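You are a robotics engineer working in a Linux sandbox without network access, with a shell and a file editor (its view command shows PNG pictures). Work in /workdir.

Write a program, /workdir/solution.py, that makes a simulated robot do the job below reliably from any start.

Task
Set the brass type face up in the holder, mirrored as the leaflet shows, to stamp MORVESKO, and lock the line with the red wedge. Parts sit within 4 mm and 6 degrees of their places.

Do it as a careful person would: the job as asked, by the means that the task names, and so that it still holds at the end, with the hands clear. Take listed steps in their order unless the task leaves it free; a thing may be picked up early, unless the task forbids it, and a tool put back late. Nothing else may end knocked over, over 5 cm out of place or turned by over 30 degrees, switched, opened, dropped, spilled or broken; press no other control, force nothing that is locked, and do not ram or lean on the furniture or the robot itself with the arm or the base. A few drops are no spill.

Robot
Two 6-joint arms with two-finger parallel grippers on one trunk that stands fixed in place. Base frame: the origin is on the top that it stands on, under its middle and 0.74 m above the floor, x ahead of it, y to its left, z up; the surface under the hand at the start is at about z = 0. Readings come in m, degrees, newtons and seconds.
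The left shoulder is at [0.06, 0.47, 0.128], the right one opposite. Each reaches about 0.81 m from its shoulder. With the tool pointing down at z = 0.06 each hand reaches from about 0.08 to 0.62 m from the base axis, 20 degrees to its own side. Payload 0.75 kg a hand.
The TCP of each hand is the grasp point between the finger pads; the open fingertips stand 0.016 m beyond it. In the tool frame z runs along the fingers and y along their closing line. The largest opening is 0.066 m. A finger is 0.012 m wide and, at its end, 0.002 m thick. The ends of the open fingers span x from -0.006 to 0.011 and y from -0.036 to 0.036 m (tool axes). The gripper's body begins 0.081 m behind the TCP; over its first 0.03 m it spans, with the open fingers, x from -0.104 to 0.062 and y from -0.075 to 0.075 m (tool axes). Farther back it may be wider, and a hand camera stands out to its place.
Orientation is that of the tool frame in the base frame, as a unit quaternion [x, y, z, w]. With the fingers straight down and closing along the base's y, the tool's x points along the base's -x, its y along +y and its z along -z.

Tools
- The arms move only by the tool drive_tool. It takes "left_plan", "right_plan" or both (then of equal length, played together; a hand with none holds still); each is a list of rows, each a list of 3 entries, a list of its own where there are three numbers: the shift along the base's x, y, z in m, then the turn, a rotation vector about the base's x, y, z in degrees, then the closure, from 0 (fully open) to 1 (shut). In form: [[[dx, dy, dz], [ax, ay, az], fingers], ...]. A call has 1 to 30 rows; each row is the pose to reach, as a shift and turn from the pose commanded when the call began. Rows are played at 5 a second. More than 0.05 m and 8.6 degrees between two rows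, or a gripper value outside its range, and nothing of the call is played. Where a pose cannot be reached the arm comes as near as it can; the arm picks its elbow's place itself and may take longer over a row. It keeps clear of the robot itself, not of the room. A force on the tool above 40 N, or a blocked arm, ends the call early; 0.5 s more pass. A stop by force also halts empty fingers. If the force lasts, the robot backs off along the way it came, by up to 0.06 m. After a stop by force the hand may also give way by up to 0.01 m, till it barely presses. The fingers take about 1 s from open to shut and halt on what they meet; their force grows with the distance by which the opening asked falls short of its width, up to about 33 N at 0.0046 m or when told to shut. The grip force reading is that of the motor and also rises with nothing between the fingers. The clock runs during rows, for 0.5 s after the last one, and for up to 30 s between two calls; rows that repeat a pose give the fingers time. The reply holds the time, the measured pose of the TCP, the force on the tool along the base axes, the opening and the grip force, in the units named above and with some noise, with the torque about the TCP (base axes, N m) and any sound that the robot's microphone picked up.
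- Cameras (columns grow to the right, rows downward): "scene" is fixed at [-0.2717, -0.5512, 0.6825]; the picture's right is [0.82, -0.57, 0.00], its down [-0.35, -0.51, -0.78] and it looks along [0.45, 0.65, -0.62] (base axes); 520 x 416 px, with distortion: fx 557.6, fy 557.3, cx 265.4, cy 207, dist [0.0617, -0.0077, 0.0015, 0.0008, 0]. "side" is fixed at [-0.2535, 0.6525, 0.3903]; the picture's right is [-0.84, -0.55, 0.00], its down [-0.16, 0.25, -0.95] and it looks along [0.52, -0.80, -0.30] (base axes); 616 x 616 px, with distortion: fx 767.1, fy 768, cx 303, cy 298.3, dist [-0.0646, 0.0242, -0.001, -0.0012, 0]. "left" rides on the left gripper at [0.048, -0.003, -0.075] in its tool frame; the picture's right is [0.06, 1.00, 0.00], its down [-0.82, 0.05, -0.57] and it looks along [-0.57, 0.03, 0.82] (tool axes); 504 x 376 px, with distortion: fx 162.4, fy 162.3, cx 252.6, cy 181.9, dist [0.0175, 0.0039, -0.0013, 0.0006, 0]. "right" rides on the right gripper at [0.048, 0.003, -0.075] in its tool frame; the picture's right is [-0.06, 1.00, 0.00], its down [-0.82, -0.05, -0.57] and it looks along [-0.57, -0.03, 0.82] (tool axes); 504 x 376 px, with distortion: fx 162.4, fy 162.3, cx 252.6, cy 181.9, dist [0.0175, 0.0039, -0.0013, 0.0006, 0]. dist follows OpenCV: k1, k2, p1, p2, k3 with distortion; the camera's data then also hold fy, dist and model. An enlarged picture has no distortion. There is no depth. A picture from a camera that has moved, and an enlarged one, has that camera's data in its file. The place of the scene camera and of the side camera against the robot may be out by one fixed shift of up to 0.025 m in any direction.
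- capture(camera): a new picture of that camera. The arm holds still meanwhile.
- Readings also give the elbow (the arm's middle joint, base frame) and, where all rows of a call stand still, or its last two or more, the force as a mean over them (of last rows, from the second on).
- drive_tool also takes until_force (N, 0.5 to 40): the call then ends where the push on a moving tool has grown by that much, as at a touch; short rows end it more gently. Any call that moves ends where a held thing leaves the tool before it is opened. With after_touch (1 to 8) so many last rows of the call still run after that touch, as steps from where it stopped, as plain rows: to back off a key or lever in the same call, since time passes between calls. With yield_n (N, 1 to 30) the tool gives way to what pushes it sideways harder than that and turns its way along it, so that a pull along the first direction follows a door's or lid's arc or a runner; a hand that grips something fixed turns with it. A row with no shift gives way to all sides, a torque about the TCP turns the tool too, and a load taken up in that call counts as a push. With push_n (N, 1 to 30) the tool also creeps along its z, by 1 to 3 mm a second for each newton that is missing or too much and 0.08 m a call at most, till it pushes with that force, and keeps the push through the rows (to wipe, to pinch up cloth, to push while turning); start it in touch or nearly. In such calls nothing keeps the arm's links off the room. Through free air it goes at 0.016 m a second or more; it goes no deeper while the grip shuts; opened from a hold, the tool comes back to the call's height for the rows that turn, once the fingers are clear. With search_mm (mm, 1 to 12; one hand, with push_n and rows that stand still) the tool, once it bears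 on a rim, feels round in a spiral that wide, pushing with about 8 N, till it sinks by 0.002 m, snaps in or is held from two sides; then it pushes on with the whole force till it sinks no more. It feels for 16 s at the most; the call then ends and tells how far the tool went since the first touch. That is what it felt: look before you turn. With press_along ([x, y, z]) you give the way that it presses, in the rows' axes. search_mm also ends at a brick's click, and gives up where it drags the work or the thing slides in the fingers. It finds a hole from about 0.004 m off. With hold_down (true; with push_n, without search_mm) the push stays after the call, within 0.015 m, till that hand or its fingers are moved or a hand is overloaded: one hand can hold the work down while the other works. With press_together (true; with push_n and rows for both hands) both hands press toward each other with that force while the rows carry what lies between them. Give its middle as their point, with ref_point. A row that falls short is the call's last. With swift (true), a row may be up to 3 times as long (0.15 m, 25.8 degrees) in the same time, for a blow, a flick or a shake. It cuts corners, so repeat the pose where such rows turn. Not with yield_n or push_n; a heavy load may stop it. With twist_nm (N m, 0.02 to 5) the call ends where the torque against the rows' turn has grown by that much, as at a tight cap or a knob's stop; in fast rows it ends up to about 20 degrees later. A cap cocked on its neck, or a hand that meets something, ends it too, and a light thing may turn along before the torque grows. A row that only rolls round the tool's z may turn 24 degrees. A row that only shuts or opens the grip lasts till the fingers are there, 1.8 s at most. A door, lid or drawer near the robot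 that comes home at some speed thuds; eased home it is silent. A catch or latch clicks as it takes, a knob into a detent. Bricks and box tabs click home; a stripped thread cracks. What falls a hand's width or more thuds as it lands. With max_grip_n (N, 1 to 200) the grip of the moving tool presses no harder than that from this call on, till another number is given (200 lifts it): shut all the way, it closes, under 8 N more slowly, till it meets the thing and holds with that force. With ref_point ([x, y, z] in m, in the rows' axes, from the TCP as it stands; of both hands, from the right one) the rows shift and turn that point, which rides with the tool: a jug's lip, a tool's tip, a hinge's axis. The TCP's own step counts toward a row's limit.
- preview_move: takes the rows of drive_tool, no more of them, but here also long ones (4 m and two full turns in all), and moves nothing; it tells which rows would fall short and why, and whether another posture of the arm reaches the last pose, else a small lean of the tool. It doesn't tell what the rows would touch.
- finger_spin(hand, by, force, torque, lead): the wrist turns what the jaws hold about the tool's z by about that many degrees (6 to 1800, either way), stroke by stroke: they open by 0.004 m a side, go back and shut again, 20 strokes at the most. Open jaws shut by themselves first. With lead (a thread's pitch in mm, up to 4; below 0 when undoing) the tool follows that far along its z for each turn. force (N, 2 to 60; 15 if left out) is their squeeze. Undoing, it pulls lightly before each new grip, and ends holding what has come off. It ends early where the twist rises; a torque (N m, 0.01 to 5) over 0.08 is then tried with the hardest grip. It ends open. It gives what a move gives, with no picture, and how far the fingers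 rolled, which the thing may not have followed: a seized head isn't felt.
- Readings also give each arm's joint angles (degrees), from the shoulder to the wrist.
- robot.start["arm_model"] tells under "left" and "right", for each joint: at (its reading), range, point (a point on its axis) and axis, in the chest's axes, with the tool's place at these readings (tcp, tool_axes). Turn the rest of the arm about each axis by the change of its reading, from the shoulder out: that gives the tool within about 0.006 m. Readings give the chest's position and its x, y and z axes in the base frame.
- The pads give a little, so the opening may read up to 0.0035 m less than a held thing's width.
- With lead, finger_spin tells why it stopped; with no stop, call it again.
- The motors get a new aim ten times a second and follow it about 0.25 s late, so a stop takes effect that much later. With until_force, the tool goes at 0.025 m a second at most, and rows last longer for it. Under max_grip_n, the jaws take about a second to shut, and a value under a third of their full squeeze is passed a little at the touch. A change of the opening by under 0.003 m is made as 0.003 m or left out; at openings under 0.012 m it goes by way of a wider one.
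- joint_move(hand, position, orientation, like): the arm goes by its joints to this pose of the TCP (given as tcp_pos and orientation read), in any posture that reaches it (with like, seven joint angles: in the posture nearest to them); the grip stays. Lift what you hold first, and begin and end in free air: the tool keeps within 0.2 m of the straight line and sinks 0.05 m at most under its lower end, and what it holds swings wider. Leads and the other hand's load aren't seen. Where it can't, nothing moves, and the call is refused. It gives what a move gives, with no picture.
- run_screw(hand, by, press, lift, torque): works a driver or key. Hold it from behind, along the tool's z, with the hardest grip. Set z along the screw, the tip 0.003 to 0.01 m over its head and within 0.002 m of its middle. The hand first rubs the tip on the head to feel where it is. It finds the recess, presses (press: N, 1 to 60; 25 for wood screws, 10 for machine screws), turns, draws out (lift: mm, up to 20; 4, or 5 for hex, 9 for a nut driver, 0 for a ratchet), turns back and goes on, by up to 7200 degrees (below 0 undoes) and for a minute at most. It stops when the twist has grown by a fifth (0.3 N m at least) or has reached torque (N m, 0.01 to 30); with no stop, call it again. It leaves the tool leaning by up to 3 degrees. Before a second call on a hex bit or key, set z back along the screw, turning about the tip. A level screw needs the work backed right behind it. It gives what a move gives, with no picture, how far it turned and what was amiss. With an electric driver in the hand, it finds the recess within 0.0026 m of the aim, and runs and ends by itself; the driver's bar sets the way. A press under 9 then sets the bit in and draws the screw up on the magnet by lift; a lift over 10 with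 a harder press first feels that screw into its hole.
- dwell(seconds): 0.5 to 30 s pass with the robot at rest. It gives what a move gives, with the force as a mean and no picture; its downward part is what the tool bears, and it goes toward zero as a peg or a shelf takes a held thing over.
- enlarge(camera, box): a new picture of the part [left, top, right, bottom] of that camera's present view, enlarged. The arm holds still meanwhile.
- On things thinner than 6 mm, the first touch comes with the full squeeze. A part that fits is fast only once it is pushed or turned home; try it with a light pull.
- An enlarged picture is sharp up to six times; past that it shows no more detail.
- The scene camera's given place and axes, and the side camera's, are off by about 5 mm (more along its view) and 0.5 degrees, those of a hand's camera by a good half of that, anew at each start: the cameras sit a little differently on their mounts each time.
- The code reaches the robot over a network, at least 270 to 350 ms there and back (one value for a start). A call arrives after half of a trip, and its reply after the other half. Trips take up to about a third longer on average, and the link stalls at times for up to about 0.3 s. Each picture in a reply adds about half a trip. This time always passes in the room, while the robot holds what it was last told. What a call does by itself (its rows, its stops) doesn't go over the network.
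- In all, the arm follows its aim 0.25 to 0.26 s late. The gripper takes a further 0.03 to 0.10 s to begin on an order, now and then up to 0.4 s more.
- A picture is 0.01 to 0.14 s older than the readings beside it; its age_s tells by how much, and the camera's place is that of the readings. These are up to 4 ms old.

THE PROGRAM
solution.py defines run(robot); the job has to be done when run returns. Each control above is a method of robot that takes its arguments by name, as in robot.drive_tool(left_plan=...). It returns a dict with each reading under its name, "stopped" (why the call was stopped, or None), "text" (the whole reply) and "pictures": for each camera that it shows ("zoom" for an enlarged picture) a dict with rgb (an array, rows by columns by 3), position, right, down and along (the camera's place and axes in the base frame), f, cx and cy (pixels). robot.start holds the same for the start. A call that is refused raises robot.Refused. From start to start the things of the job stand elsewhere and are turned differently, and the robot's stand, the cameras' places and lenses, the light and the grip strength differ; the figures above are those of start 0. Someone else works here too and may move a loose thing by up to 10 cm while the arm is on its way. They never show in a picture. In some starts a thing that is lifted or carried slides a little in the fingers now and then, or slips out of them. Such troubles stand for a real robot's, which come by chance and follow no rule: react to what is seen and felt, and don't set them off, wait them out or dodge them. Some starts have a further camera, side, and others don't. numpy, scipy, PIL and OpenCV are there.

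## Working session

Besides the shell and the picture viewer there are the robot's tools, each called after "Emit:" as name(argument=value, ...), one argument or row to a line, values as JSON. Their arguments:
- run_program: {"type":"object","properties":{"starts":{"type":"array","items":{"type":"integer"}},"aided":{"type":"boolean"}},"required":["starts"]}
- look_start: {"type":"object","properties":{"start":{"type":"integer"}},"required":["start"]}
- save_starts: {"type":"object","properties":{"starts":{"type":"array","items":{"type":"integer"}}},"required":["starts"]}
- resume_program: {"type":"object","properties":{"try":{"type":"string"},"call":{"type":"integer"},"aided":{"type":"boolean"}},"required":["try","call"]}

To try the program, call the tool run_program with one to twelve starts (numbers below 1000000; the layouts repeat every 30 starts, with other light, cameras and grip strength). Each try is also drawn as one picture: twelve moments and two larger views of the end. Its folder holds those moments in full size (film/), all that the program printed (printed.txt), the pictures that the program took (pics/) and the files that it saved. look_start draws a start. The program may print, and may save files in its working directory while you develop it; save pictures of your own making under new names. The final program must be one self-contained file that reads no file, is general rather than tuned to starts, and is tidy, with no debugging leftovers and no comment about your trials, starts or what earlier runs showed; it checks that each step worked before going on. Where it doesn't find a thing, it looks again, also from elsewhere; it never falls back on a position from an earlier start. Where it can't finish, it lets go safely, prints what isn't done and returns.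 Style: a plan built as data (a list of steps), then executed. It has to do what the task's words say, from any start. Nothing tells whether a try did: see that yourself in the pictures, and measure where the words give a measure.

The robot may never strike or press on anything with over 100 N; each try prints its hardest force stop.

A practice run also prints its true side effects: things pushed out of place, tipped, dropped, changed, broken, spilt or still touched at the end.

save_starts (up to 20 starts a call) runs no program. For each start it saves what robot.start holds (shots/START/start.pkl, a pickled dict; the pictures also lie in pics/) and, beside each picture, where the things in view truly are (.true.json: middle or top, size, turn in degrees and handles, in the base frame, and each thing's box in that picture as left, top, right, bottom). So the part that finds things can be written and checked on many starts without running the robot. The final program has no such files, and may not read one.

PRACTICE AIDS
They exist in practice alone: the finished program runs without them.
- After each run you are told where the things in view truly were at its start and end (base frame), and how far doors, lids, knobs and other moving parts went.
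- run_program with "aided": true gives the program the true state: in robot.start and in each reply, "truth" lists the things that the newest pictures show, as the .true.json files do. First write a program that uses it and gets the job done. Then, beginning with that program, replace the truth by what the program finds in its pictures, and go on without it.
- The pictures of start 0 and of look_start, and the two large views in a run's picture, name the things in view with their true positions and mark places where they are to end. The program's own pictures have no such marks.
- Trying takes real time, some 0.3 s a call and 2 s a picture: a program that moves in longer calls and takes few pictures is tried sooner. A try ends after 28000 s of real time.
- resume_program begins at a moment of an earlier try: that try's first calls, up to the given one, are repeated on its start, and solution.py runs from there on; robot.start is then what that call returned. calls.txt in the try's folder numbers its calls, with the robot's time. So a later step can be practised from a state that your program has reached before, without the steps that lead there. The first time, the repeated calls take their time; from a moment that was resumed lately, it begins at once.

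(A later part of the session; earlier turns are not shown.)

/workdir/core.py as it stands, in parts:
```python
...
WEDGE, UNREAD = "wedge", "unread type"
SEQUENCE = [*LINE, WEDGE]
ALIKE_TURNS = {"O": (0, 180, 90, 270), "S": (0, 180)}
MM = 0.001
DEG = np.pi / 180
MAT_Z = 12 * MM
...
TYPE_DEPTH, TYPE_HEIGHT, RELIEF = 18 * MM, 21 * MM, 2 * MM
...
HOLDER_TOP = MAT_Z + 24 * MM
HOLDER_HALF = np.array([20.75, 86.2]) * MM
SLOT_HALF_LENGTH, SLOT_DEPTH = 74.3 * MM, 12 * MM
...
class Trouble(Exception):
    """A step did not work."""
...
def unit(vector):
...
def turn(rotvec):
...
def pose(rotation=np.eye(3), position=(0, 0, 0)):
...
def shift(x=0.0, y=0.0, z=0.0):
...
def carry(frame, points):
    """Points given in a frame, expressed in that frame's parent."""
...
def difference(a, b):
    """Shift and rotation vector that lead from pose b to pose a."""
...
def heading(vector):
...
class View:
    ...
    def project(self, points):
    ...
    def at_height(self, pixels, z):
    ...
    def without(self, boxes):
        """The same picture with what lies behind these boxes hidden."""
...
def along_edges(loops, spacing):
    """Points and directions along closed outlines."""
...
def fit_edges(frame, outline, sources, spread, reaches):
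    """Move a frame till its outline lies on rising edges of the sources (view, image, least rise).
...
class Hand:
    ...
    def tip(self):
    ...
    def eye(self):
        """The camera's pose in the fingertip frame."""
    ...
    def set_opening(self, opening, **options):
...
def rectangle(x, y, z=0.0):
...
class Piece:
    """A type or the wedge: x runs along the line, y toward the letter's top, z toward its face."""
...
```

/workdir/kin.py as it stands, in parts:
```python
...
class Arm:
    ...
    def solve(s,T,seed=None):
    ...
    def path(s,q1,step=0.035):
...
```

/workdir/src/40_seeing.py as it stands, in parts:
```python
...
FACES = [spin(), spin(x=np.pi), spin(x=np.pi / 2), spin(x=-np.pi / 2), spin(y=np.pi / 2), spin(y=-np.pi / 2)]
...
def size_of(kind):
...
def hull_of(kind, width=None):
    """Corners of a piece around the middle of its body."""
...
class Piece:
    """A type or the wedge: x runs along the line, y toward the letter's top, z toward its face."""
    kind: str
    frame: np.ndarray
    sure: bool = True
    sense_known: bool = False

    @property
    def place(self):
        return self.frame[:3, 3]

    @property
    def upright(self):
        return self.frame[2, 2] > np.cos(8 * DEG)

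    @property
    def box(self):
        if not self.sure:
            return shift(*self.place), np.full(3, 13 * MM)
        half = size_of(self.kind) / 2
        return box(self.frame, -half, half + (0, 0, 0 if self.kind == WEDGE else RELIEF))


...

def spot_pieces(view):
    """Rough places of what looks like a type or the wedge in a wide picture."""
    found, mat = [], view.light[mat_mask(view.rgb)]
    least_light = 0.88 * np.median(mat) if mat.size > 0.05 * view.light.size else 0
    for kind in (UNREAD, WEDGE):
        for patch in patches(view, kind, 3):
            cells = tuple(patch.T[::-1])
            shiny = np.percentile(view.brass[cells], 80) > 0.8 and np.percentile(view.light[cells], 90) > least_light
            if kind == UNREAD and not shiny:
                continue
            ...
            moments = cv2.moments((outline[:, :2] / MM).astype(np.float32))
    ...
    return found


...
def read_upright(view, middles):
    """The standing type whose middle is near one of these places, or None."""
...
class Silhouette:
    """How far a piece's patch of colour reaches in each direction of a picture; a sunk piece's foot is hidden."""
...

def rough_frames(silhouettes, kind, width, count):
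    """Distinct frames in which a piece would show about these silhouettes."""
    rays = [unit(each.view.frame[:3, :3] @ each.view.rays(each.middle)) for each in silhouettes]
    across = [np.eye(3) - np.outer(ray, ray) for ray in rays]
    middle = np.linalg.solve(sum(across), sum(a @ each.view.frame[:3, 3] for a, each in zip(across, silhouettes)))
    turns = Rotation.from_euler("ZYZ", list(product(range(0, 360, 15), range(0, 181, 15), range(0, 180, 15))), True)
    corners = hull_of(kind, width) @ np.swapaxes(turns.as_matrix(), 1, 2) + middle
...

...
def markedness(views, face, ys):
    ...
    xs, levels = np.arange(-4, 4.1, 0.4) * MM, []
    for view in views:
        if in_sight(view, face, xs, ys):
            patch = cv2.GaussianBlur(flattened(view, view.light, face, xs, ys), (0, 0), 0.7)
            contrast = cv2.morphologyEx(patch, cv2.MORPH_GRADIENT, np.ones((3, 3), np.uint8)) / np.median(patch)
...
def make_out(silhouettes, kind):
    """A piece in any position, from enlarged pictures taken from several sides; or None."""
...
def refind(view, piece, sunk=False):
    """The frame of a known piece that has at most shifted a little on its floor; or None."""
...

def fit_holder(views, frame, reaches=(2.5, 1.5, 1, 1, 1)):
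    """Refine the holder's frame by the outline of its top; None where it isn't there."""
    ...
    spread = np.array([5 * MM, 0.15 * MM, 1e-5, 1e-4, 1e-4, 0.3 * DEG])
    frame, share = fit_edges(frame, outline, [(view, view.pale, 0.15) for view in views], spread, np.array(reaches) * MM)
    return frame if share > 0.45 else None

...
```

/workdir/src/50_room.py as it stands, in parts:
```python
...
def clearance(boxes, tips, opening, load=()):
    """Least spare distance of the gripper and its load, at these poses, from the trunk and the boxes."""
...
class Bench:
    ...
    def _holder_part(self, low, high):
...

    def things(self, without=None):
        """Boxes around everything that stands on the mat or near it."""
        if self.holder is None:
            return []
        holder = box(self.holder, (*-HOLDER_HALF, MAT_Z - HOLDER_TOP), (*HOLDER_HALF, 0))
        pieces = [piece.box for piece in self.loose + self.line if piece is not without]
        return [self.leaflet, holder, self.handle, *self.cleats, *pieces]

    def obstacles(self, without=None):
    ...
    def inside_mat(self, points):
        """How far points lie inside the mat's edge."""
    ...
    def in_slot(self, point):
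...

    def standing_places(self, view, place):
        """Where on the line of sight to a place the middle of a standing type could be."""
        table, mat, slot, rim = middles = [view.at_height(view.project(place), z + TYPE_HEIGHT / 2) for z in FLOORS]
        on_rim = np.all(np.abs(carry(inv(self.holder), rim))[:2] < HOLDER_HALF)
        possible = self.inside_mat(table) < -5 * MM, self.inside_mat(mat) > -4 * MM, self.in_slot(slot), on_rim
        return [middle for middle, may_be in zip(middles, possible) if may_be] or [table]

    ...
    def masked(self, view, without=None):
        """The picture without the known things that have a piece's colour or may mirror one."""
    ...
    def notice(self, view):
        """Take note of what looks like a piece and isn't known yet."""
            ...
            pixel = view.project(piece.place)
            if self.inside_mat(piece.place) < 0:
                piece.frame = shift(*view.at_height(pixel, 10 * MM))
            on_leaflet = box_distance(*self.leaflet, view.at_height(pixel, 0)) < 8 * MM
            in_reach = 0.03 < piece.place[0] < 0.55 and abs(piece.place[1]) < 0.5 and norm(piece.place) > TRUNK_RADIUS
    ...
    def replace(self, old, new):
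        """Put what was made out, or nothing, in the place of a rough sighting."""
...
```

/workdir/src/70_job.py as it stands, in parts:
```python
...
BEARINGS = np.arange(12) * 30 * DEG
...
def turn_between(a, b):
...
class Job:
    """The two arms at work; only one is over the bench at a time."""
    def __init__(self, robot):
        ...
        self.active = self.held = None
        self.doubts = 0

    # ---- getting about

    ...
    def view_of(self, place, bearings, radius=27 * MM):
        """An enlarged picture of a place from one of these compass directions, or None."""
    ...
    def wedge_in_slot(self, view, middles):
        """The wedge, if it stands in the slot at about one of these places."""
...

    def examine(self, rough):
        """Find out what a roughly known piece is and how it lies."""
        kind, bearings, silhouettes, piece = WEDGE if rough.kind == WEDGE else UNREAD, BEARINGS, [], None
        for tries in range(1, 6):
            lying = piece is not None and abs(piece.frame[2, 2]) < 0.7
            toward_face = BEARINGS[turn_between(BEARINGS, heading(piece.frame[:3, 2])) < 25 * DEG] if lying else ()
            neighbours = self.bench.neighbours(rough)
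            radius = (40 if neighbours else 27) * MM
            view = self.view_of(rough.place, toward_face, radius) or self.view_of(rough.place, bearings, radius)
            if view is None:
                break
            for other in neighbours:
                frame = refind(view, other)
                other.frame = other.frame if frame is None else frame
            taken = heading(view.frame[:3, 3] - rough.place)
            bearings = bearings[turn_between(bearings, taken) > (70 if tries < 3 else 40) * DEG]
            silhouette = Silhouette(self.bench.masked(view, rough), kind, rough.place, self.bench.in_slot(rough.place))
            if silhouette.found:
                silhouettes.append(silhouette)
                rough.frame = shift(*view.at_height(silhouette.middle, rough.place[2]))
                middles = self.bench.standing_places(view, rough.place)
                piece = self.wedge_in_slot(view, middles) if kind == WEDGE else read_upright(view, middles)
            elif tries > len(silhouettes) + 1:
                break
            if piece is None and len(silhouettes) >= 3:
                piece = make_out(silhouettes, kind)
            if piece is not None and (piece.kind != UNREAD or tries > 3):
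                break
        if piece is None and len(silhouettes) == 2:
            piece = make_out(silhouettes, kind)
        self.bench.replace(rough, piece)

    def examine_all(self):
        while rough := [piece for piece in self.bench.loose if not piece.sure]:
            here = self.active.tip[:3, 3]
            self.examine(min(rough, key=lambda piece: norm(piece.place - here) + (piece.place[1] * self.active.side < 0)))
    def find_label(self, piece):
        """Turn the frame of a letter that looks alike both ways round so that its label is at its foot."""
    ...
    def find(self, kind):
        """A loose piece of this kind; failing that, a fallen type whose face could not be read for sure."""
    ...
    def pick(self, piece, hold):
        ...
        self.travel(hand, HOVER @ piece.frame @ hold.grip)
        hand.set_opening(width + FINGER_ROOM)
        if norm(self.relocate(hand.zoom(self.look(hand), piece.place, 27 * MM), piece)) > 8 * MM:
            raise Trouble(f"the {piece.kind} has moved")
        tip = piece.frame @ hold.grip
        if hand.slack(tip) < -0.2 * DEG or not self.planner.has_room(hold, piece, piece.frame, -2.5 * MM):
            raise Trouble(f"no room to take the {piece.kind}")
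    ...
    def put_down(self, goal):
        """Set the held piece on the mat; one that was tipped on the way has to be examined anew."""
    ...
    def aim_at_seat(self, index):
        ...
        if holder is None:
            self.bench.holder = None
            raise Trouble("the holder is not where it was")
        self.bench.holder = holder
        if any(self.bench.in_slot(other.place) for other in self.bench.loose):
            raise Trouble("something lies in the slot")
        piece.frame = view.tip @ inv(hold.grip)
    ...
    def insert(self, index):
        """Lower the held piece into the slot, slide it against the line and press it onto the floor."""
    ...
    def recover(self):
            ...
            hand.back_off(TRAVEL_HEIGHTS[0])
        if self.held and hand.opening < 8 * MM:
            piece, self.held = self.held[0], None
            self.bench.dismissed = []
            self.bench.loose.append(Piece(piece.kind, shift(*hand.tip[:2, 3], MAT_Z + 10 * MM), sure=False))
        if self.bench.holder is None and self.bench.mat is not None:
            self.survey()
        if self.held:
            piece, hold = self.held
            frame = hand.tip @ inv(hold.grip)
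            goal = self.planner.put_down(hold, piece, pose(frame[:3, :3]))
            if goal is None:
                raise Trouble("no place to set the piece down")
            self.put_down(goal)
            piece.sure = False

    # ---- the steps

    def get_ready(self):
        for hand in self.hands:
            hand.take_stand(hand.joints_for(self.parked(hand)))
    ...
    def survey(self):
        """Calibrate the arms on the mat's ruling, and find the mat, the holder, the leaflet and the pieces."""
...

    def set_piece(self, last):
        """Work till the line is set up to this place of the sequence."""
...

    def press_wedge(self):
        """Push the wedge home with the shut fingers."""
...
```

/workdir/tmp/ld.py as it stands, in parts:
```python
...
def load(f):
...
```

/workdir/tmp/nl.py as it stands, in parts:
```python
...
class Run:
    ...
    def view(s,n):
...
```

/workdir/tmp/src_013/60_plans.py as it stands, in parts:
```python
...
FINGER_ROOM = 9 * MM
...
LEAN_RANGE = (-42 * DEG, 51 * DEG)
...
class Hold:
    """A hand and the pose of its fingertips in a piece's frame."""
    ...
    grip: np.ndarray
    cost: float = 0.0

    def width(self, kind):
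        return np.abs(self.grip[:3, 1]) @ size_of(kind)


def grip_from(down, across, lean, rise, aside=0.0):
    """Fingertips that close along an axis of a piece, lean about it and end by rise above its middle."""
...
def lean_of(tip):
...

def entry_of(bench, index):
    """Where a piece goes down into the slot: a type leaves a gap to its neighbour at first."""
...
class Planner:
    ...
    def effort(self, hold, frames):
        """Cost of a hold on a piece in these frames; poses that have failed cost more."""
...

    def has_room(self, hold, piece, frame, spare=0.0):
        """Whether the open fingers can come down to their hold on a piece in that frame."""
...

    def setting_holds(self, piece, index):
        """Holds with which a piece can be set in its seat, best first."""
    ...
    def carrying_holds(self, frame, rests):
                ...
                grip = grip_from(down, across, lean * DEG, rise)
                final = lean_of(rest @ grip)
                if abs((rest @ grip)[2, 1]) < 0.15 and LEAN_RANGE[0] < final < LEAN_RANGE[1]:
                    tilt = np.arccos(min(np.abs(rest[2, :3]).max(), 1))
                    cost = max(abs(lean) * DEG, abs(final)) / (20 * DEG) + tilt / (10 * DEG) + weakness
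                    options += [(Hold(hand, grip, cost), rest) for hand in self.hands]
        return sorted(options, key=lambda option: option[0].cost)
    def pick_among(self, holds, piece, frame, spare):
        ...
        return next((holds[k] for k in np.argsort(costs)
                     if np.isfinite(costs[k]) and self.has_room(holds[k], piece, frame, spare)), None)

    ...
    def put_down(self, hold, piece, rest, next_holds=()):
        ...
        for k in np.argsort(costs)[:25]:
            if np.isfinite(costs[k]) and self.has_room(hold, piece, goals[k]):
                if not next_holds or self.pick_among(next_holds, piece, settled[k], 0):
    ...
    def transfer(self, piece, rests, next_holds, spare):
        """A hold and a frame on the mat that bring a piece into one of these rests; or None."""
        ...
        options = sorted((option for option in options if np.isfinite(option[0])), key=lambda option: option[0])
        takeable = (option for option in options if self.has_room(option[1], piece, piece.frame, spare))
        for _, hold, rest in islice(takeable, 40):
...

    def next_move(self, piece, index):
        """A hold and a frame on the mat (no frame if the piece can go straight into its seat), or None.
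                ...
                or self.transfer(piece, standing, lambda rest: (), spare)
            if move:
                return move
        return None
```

View /workdir/tmp/m1.png

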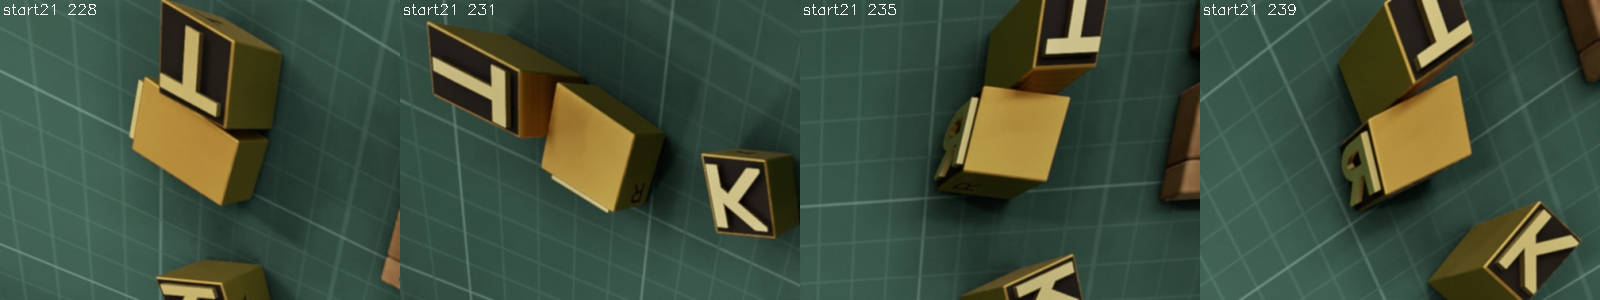

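View /workdir/tmp/m2.png

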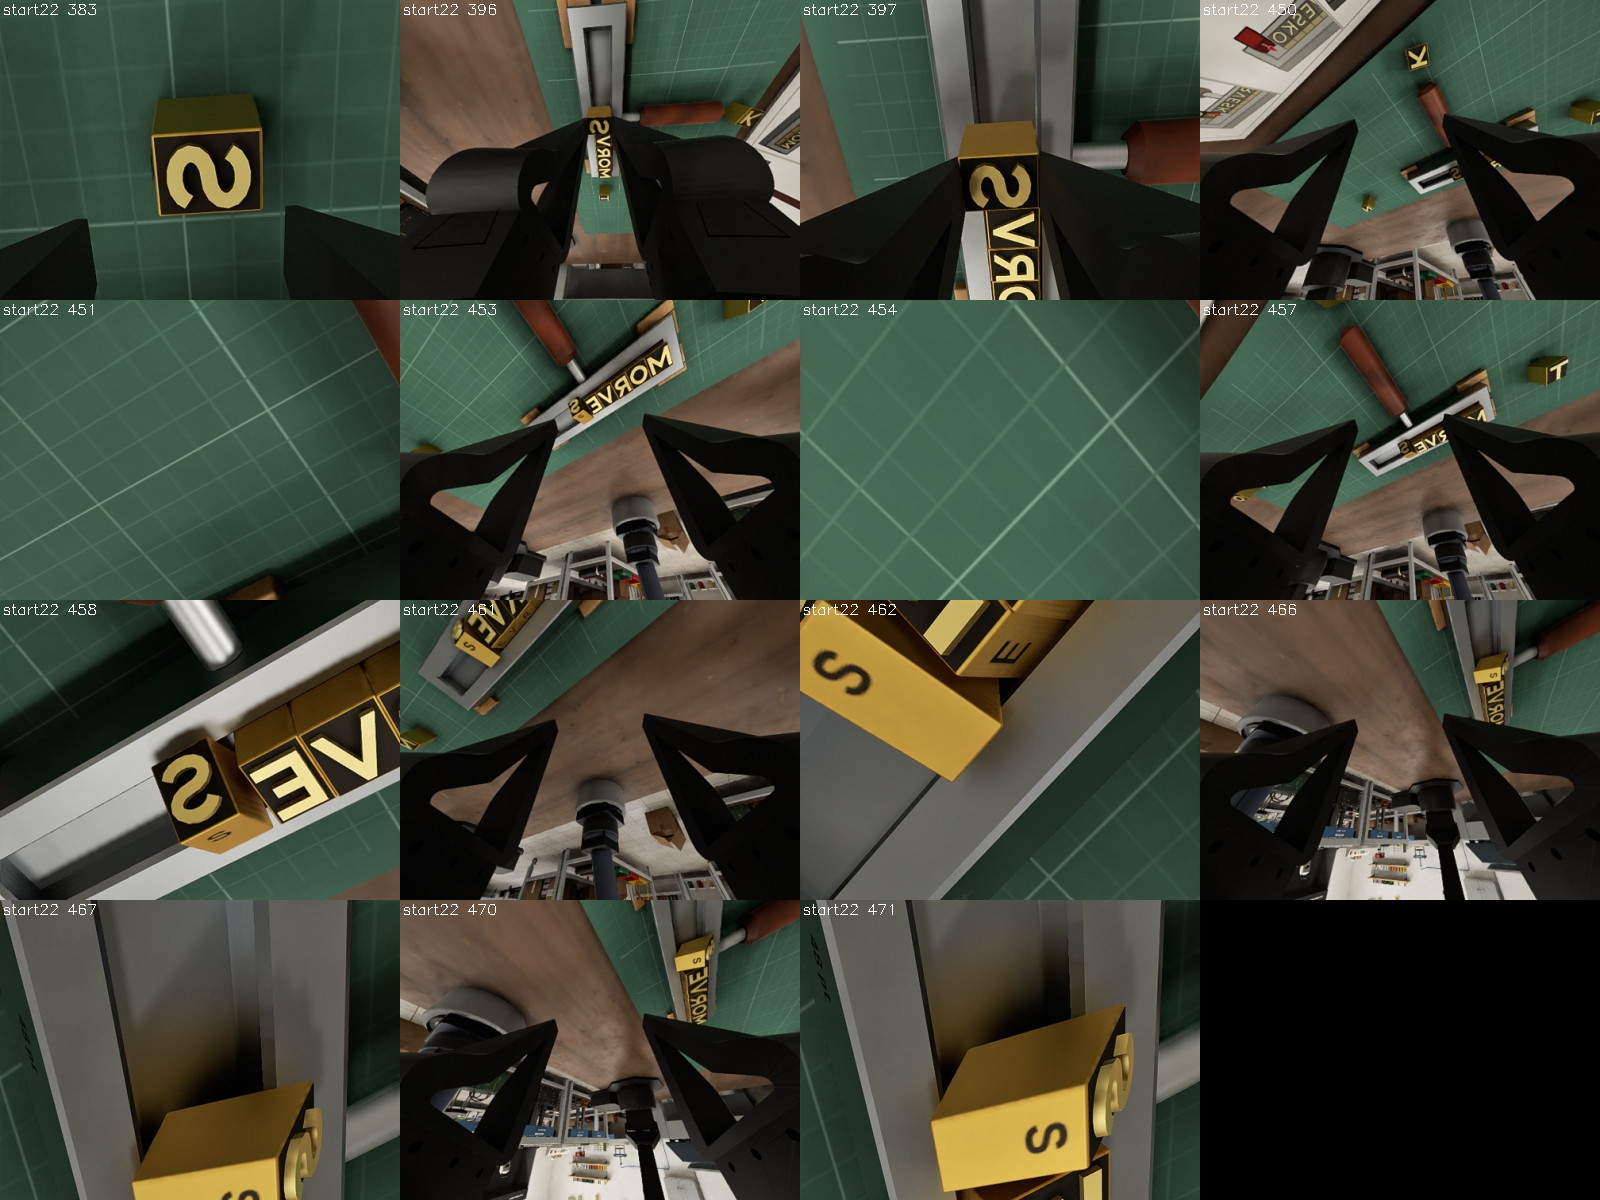

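```bash
cd /workdir/tmp; cat > t17.py <<'EOF'
from nl import *
import glob
R=Run('014_start22'); V=R.view(397); W=R.view(396)
kind,grip=V.held; p=Piece(kind,V.tip@inv(grip))
ims=[]
for v in (V,W):
    v=v.without([p.box])
    outline = along_edges([rectangle(*HOLDER_HALF)], MM)
    spread = np.array([5 * MM, 0.15 * MM, 1e-5, 1e-4, 1e-4, 0.3 * DEG])
    f,share=fit_edges(V.holder,outline,[(v,v.pale,0.15)],spread,np.array((2.5,1.5,1,1,1))*MM)
    print(share,difference(f,V.holder)[:3]/MM)
    im=np.clip(v.rgb,0,255).astype(np.uint8)[...,::-1].copy(); im[v.visible==0,0]=120
    im=cv2.resize(im,None,fx=1.5,fy=1.5)
    for x,y in v.project(carry(V.holder,outline[0]))*1.5: cv2.circle(im,(int(x),int(y)),1,(0,0,255),-1)
    ims.append(im)
h=min(i.shape[0] for i in ims)
cv2.imwrite('m1.png',np.hstack([i[:h] for i in ims]))
sh=[]
for d in sorted(glob.glob('/workdir/runs/014_*')):
    R=Run(os.path.basename(d)); row=[]
    for n,v in R.views.items():
        if R.calls[n][2]=='enlarge' and v[11] and v[8][-1]=='insert':
            V=R.view(n); kind,grip=V.held; p=Piece(kind,V.tip@inv(grip)); u=V.without([p.box])
            f,share=fit_edges(V.holder,outline,[(u,u.pale,0.15)],spread,np.array((2.5,1.5,1,1,1))*MM)
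            row.append('%.2f/%.1f'%(share,difference(f,V.holder)[0]/MM))
    print(d[-8:],*row)
EOF
python t17.py
```

```text
0.44 [ 0.18 -0.   -0.  ]
0.6692913385826772 [ 0.34 -0.43 -0.01]
4_start1 1.00/-0.9 0.99/0.3 0.96/-0.2 0.80/0.1 0.87/-0.3 0.68/-0.1 0.82/0.3 1.00/-0.4 1.00/-0.1
_start11 0.96/-0.6 0.78/0.7 0.97/0.1 0.93/-0.2 0.88/-0.4 0.97/0.5 0.74/-0.6 0.90/0.1 0.97/1.1
_start13 0.97/-0.7 1.00/0.2 0.96/0.6 0.86/-0.0 0.93/-0.6 0.96/-0.0 0.75/0.1 1.00/0.5 1.00/-0.1
_start15 0.93/0.1 1.00/0.5 0.99/-0.4 0.94/0.5 0.90/-0.1 0.93/-0.1 0.93/-0.3 0.99/0.3 1.00/0.1 1.00/-0.5
_start19 0.95/-0.2 0.82/-0.1 0.76/0.2 0.93/1.0 0.88/-0.1 0.91/-0.9 0.92/-0.1 0.97/0.1 1.00/0.0 0.95/1.0
_start20 0.99/-0.7 1.00/0.8 0.95/-0.2 0.94/-0.0 0.91/-0.5 0.97/0.7 0.76/-0.6 1.00/-0.0 1.00/0.5
_start21 0.71/-0.2 1.00/0.2
_start22 1.00/1.4 1.00/-0.1 0.99/0.0 0.97/0.0 0.93/-0.1 0.83/-0.7 0.44/0.2
_start23 0.96/0.4 1.00/0.3 0.95/0.1 0.93/-0.0 0.87/-0.1 0.95/0.0 1.00/-0.0 1.00/-0.4 1.00/0.0
4_start6 0.98/-0.9 1.00/0.7 0.94/-0.1 0.93/0.0 0.67/-0.4 0.96/0.4 0.76/-0.6 1.00/0.7 1.00/-0.1
4_start7 1.00/0.5 1.00/0.0 0.96/-0.1 0.94/0.1 0.89/-0.1 0.93/-0.4 1.00/0.6 1.00/-0.1 1.00/0.2
4_start9 0.94/0.3 0.99/0.2 0.91/0.4 0.93/-0.2 0.90/0.0 0.96/-0.0 0.71/0.1 1.00/-0.3 1.00/0.1
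```

View /workdir/tmp/m1.png

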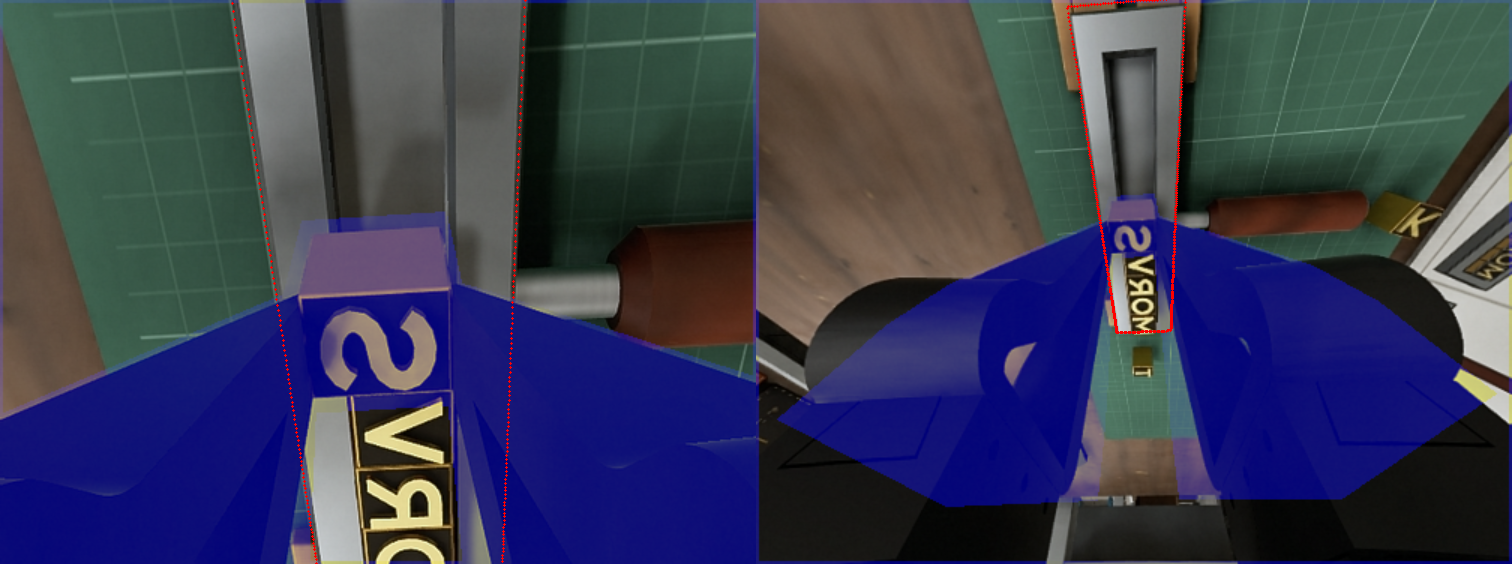

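```bash
cd /workdir && cat > tmp/sub.py <<'EOF'
def sub(p,a,b):
    p='/workdir/'+p; s=open(p).read(); assert s.count(a)==1,(p,a,s.count(a)); open(p,'w').write(s.replace(a,b))
def between(p,a,b,new):
    p='/workdir/'+p; s=open(p).read(); i=s.index(a); j=s.index(b,i) if b else len(s); open(p,'w').write(s[:i]+new+s[j:])
EOF
cd tmp; python - <<'EOF'
from sub import *
p='src/40_seeing.py'
sub(p,"reaches=(2.5, 1.5, 1, 1, 1)):","reaches=(2.5, 1.5, 1.2, 1.2, 1.2)):")
sub(p,'''np.array(reaches) * MM)
    return frame if share > 0.45 else None''','''np.array(reaches) * MM)
    return frame if share > 0.35 else None''')
sub(p,'''def rough_frames(silhouettes, kind, width, count):
    """Distinct frames in which a piece would show about these silhouettes."""
    rays = [unit(each.view.frame[:3, :3] @ each.view.rays(each.middle)) for each in silhouettes]
    across = [np.eye(3) - np.outer(ray, ray) for ray in rays]
    middle = np.linalg.solve(sum(across), sum(a @ each.view.frame[:3, 3] for a, each in zip(across, silhouettes)))
''','''def meeting_point(silhouettes):
    """Where the lines of sight to the silhouettes' middles come closest."""
    rays = [unit(each.view.frame[:3, :3] @ each.view.rays(each.middle)) for each in silhouettes]
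    across = [np.eye(3) - np.outer(ray, ray) for ray in rays]
    return np.linalg.solve(sum(across), sum(a @ each.view.frame[:3, 3] for a, each in zip(across, silhouettes)))


def rough_frames(silhouettes, kind, width, count):
    """Distinct frames in which a piece would show about these silhouettes."""
    middle = meeting_point(silhouettes)
''')
sub(p,'''def spot_pieces(view):
    """Rough places of what looks like a type or the wedge in a wide picture."""''','''def spot_pieces(view):
    """What looks like a type or the wedge in a wide picture, placed as if it stood on the mat."""''')

p='src/50_room.py'
sub(p,'''    def standing_places(self''','''    def over_holder(self, point):
        return bool(np.all(np.abs(carry(inv(self.holder), point))[:2] < HOLDER_HALF))

    def rough_height(self, point):
        """About how high the middle of a piece is that lies at this place."""
        if self.over_holder(point):
            return HOLDER_TOP + 4 * MM
        return 10 * MM + (MAT_Z if self.inside_mat(point) > 0 else 0)

    def standing_places(self''')
sub(p,'''        on_rim = np.all(np.abs(carry(inv(self.holder), rim))[:2] < HOLDER_HALF)
        possible = self.inside_mat(table) < -5 * MM, self.inside_mat(mat) > -4 * MM, self.in_slot(slot), on_rim
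''','''        possible = (self.inside_mat(table) < -5 * MM, self.inside_mat(mat) > -4 * MM,
                    self.in_slot(slot), self.over_holder(rim))
''')
sub(p,'''            if self.inside_mat(piece.place) < 0:
                piece.frame = shift(*view.at_height(pixel, 10 * MM))
''','''            places = [view.at_height(pixel, z) for z in (HOLDER_TOP + 4 * MM, MAT_Z + 10 * MM, 10 * MM)]
            piece.frame = shift(*next(place for place in places if self.rough_height(place) > place[2] - MM))
''')
sub(p,'''    def things(self, without=None):
        """Boxes around everything that stands on the mat or near it."""
        if self.holder is None:
            return []
        holder = box(self.holder, (*-HOLDER_HALF, MAT_Z - HOLDER_TOP), (*HOLDER_HALF, 0))
        pieces = [piece.box for piece in self.loose + self.line if piece is not without]
        return [self.leaflet, holder, self.handle, *self.cleats, *pieces]
''','''    @property
    def frame_of_slot(self):
        (a, b), c, d = HOLDER_HALF / MM, TYPE_DEPTH / 2 / MM, SLOT_HALF_LENGTH / MM
        walls = [((-a, -b), (-c, b)), ((c, -b), (a, b)), ((-a, -b), (a, -d)), ((-a, d), (a, b))]
        return [self._holder_part((*low, -24), (*high, 0)) for low, high in walls]

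    def things(self, without=None):
        """Boxes around everything that stands on the mat or near it."""
        if self.holder is None:
            return []
        base = box(self.holder, (*-HOLDER_HALF, MAT_Z - HOLDER_TOP), (*HOLDER_HALF, -SLOT_DEPTH))
        pieces = [piece.box for piece in self.loose + self.line if piece is not without]
        return [self.leaflet, base, *self.walls, self.handle, *self.cleats, *pieces]
'''.replace('frame_of_slot','walls'))

p='src/60_plans.py'
sub(p,'''    cost: float = 0.0

    def width(self, kind):
        return np.abs(self.grip[:3, 1]) @ size_of(kind)
''','''    cost: float = 0.0
    finger_room: float = FINGER_ROOM
    least_spare: float = -2.5 * MM

    def width(self, kind):
        return np.ptp(hull_of(kind) @ self.grip[:3, 1])
''')
between(p,"    def has_room","    def setting_holds",'''    def spare(self, hold, piece, frame):
        """How far the open fingers stay from other things as they come down to their hold on a piece."""
        tip = frame @ hold.grip
        tips = [tip, shift(z=35 * MM) @ tip]
        return clearance(self.bench.obstacles(piece), tips, hold.width(piece.kind) + hold.finger_room)

''')
sub(p,"self.has_room(holds[k], piece, frame, spare)","self.spare(holds[k], piece, frame) > spare")
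sub(p,"self.has_room(hold, piece, goals[k]):","self.spare(hold, piece, goals[k]) > 0:")
sub(p,"self.has_room(option[1], piece, piece.frame, spare)","self.spare(option[1], piece, piece.frame) > spare")
sub(p,'''                final = lean_of(rest @ grip)
                if abs((rest @ grip)[2, 1]) < 0.15 and LEAN_RANGE[0] < final < LEAN_RANGE[1]:
                    tilt = np.arccos(min(np.abs(rest[2, :3]).max(), 1))
                    cost = max(abs(lean) * DEG, abs(final)) / (20 * DEG) + tilt / (10 * DEG) + weakness
''','''                if can_set_down(rest @ grip):
                    tilt = np.arccos(min(np.abs(rest[2, :3]).max(), 1))
                    cost = max(abs(lean) * DEG, abs(lean_of(rest @ grip))) / (20 * DEG) + tilt / (10 * DEG) + weakness
''')
sub(p,'''def entry_of''','''def can_set_down(tip):
    return abs(tip[2, 1]) < 0.15 and LEAN_RANGE[0] < lean_of(tip) < LEAN_RANGE[1]


def entry_of''')
sub(p,'''    def next_move(self''','''    def clearing_move(self, piece):
        """A hold and a frame on the mat that free a tilted or hemmed-in piece, by any sides; or None."""
        down, options = -piece.frame[2, :3], []
        sides = [sign * axis for axis in np.eye(3) for sign in (1, -1) if abs(axis @ down) < 0.7]
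        top = np.max(hull_of(piece.kind) @ -down)
        for hand, across, lean, depth, aside, room in product(self.hands, sides, (0, 15, -15, 30, -30),
                                                              (11, 7, 4), (0, 4, -4), (9, 4.5)):
            grip = grip_from(down, across, lean * DEG, top - depth * MM, aside * MM)
            grip[:3, 3] += across * (across @ (0, 0, RELIEF / 2))
            cost = abs(lean) / 30 + abs(aside) / 6 + (11 - depth) / 5 + (9 - room) / 4 + 3 * abs(across @ down)
            hold = Hold(hand, grip, cost, room * MM)
            rests = [rest for rest in FACES if can_set_down(rest @ grip) and rest[2, 2] > -0.5]
            if rests and np.isfinite(cost := float(self.effort(hold, piece.frame))):
                spare = min(self.spare(hold, piece, piece.frame), 0)
                rest = min(rests, key=lambda rest: abs(lean_of(rest @ grip)) - 0.4 * rest[2, 2])
                if spare > -5 * MM:
                    options.append((cost - spare / (0.6 * MM), replace(hold, least_spare=spare - 2 * MM), rest))
        for _, hold, rest in sorted(options, key=lambda option: option[0])[:30]:
            goal = self.put_down(hold, piece, rest)
            if goal is not None:
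                return hold, goal
        return None

    def next_move(self''')
sub(p,'''            if move:
                return move
        return None
''','''            if move:
                return move
        return self.clearing_move(piece)
''')

p='src/70_job.py'
sub(p,"        self.doubts = 0\n\n    # ---- getting","        self.doubts, self.holder_lost = 0, False\n\n    # ---- getting")
between(p,"    def examine(self","    def examine_all",'''    def examine(self, rough):
        """Find out what a roughly known piece is and how it lies."""
        bench, kind = self.bench, WEDGE if rough.kind == WEDGE else UNREAD
        bearings, silhouettes, piece = BEARINGS, [], None
        for tries in range(1, 6):
            lying = piece is not None and abs(piece.frame[2, 2]) < 0.7
            toward_face = BEARINGS[turn_between(BEARINGS, heading(piece.frame[:3, 2])) < 25 * DEG] if lying else ()
            neighbours = bench.neighbours(rough)
            radius = (40 if neighbours or bench.over_holder(rough.place) else 30) * MM
            view = self.view_of(rough.place, toward_face, radius) or self.view_of(rough.place, bearings, radius)
            if view is None:
                break
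            for other in neighbours:
                frame = refind(view, other)
                other.frame = other.frame if frame is None else frame
            taken = heading(view.frame[:3, 3] - rough.place)
            bearings = bearings[turn_between(bearings, taken) > (70 if tries < 3 else 40) * DEG]
            silhouette = Silhouette(bench.masked(view, rough), kind, rough.place, bench.in_slot(rough.place))
            if silhouette.found:
                silhouettes.append(silhouette)
                height = meeting_point(silhouettes)[2] if len(silhouettes) > 1 else rough.place[2]
                rough.frame = shift(*view.at_height(silhouette.middle, np.clip(height, 7 * MM, 60 * MM)))
                middles = bench.standing_places(view, rough.place)
                piece = self.wedge_in_slot(view, middles) if kind == WEDGE else read_upright(view, middles)
            elif tries > len(silhouettes) + 1:
                break
            if piece is None and len(silhouettes) >= 3:
                piece = make_out(silhouettes, kind)
            if piece is not None and (piece.kind != UNREAD or tries > 3):
                break
        if piece is None and len(silhouettes) == 2:
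            piece = make_out(silhouettes, kind)
        bench.replace(rough, piece)

''')
sub(p,"        hand.set_opening(width + FINGER_ROOM)\n","        hand.set_opening(width + hold.finger_room)\n")
sub(p,"not self.planner.has_room(hold, piece, piece.frame, -2.5 * MM):","self.planner.spare(hold, piece, piece.frame) < hold.least_spare:")
sub(p,'''            self.bench.holder = None
            raise''','''            self.holder_lost = True
            raise''')
between(p,"        if self.held and hand.opening < 8 * MM:","    # ---- the steps",'''        if self.held and hand.opening < 8 * MM:
            piece, self.held = self.held[0], None
            below = shift(*hand.tip[:2, 3], self.bench.rough_height(hand.tip[:3, 3]))
            self.bench.loose.append(Piece(piece.kind, below, sure=False))
            self.bench.dismissed = []
        if self.held:
            piece, hold = self.held
            frame = hand.tip @ inv(hold.grip)
            rests = [rest for rest in FACES if can_set_down(rest @ hold.grip)]
            rest = min(rests, key=lambda rest: norm(rest[2, :3] - frame[2, :3]), default=pose(frame[:3, :3]))
            goal = self.planner.put_down(hold, piece, rest)
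            if goal is None:
                raise Trouble("no place to set the piece down")
            self.put_down(goal)
            piece.sure = False
        if self.holder_lost:
            self.survey()

''')
sub(p,'''                for view in views:
                    self.bench.notice(view)
''','''                self.holder_lost = False
                for view in views:
                    self.bench.notice(view)
''')
between(p,"    def set_piece","    def press_wedge",'''    def clear_slot(self, strays):
        """Take a loose piece out of the slot; where none can be reached, the end of the line has to go first."""
        for piece in strays:
            move = self.planner.transfer(piece, FACES[:1], lambda rest: (), 0) or self.planner.clearing_move(piece)
            if move is not None:
                self.pick(piece, move[0])
                self.put_down(move[1])
                piece.sure = False
                return
        strays[0].sure = False
        self.bench.loose += self.bench.line[-1:]
        del self.bench.line[-1:]
        raise Trouble(f"there is no way to get the {strays[0].kind} out of the slot")

    def set_piece(self, last):
        """Work till the line is set up to this place of the sequence."""
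        for _ in range(24):
            index = len(self.bench.line)
            if index > last:
                return
            piece = self.find(SEQUENCE[index])
            strays = [other for other in self.bench.loose if self.bench.over_holder(other.place)]
            if strays and (strays != [piece] or piece.kind == WEDGE or not piece.upright):
                self.clear_slot(sorted(strays, key=lambda stray: -stray.place[2]))
                continue
            if piece.kind in ALIKE_TURNS and piece.upright and not piece.sense_known:
                self.find_label(piece)
            move = self.planner.next_move(piece, index)
            if move is None:
                piece.sure = False
                raise Trouble(f"there is no way to take hold of the {piece.kind}")
            hold, goal = move
            self.pick(piece, hold)
            if goal is None:
                self.insert(index)
            else:
                self.put_down(goal)
        raise Trouble("the piece doesn't get to its seat")

''')
sub(p,"if any(self.bench.in_slot(other.place) for other in self.bench.loose):\n            raise Trouble(\"something lies in the slot\")","if any(self.bench.over_holder(other.place) for other in self.bench.loose):\n            raise Trouble(\"something lies on the holder\")")
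EOF
cd ..; ./build.sh; cd tmp; cat > t18.py <<'EOF'
from nl import *
import time
class Rb: pass
def planner(R,n):
    r=Rb(); r.start=pickle.load(open('/workdir/shots/0/start.pkl','rb'))
    J=Job(r); V=R.view(n); b=J.bench; b.mat=R.mat; b.leaflet=R.leaflet; b.holder=V.holder
    for h in J.hands: h.chain.high[0]=75*DEG
    for k,f,s in V.pieces:
        if s: (b.line if b.in_slot(f[:3,3]) and f[2,2]>0.99 else b.loose).append(Piece(k,f,s))
    return J,b
def show(mv,p,J):
    if mv is None: print(None); return
    h,g=mv; tip=p.frame@h.grip
    print(h.hand.name,'cost %.1f'%h.cost,'across',h.grip[:3,1],'tipz',tip[:3,2],'tip',tip[:3,3]/MM,'room',h.finger_room/MM,'w',h.width(p.kind)/MM,'spare %.1f'%(J.planner.spare(h,p,p.frame)/MM),'goal',g[:3,3]/MM,g[2,:3])
if __name__=='__main__':
  for name,ns,c in (('014_start21',(228,231,235,239),(0.226,-0.171,0.02)),('014_start22',(458,462,467,471),(0.278,-0.065,0.04)),('014_start22',range(497,513),(0.278,-0.065,0.04)),('014_start22',range(513,526),(0.278,-0.065,0.04)),('014_start22',range(562,575),(0.278,-0.065,0.04)),('014_start22',range(609,623),(0.278,-0.065,0.04))):
    R=Run(name); ns=[n for n in ns if n in R.views and R.calls[n][2]=='enlarge']; J,b=planner(R,ns[0]); c=np.array(c)
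    sil=[Silhouette(b.masked(R.view(n)),UNREAD,c,b.in_slot(c)) for n in ns]; sil=[s for s in sil if s.found]
    p=make_out(sil,UNREAD); print(name,ns,len(sil),meeting_point(sil)/MM,p and (p.kind,p.place/MM,p.frame[:3,2]))
    if p:
        b.loose.append(p); t0=time.time(); show(J.planner.clearing_move(p),p,J); print('%.1f s'%(time.time()-t0))
EOF
python t18.py
```

```text
014_start21 [228, 231, 235, 239] 4 [ 226.15 -171.09   20.74] ('R', array([ 226.39, -170.99,   19.45]), array([-0.17, -0.98,  0.  ]))
right cost 0.0 across [0. 0. 1.] tipz [-0. -0. -1.] tip [ 226.22 -171.97   15.9 ] room 9.0 w 23.0 spare 2.3 goal [291.    31.    19.45] [1. 0. 0.]
1.5 s
014_start22 [458, 462, 467, 471] 4 [275.76 -59.89  32.24] ('unread type', array([276.78, -59.9 ,  29.87]), array([-0.29, -0.1 ,  0.95]))
right cost 4.2 across [ 0. -1.  0.] tipz [-0.48 -0.14 -0.87] tip [280.63 -58.8   42.19] room 4.5 w 18.0 spare -0.8 goal [357.   -25.    20.25] [-1.  0.  0.]
1.4 s
014_start22 [500, 506, 509, 512] 4 [277.18 -63.06  35.67] ('S', array([277.51, -64.27,  38.1 ]), array([0.83, 0.  , 0.56]))
right cost 1.6 across [1. 0. 0.] tipz [-0.    0.06 -1.  ] tip [277.54 -64.82  47.79] room 9.0 w 14.0 spare -0.9 goal [357. -25.  21.] [ 0. -1.  0.]
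1.0 s
014_start22 [515, 519, 522, 525] 4 [275.72 -61.44  32.98] ('unread type', array([276.32, -63.7 ,  29.5 ]), array([-0.26,  0.96,  0.04]))
None
1.1 s
014_start22 [564, 568, 571, 574] 4 [275.79 -61.16  33.37] ('unread type', array([275.74, -63.37,  29.46]), array([-0.27,  0.96,  0.02]))
None
1.2 s
014_start22 [612, 615, 618, 622] 4 [276.46 -62.07  34.38] ('unread type', array([275.55, -63.09,  30.27]), array([0.73, 0.35, 0.59]))
left cost 2.8 across [1. 0. 0.] tipz [-0.19 -0.35 -0.92] tip [274.74 -59.13  42.39] room 9.0 w 16.5 spare -0.1 goal [357.  -25.   22.5] [0. 0. 1.]
1.2 s
```

```bash
cd /workdir/tmp; cat > t19.py <<'EOF'
from t18 import *
R=Run('014_start22'); c=np.array((0.278,-0.065,0.04)); ims=[]
J,b=planner(R,458)
T=pose(turn((0,0,0)),(0.2775,-0.0643,0.0381)); 
for n in (458,462,467,471,500,506,509,512,515,519,522,525):
    V=b.masked(R.view(n)); s=Silhouette(V,UNREAD,c,True)
    im=np.clip(V.rgb,0,255).astype(np.uint8)[...,::-1].copy(); im[V.visible==0,0]=150
    m=((V.brass>0.5)&(V.visible>0)).astype(np.uint8)
    cs,_=cv2.findContours(m,cv2.RETR_LIST,cv2.CHAIN_APPROX_NONE); cv2.drawContours(im,cs,-1,(0,0,255),2)
    m=((V.brass>0.85)&(V.visible>0)).astype(np.uint8)
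    cs,_=cv2.findContours(m,cv2.RETR_LIST,cv2.CHAIN_APPROX_NONE); cv2.drawContours(im,cs,-1,(0,255,0),1)
    ims.append(cv2.resize(im,(400,300),interpolation=cv2.INTER_AREA))
cv2.imwrite('m1.png',np.vstack([np.hstack(ims[k:k+4]) for k in (0,4,8)]))
EOF
python t19.py
```

```text
(no output)
```

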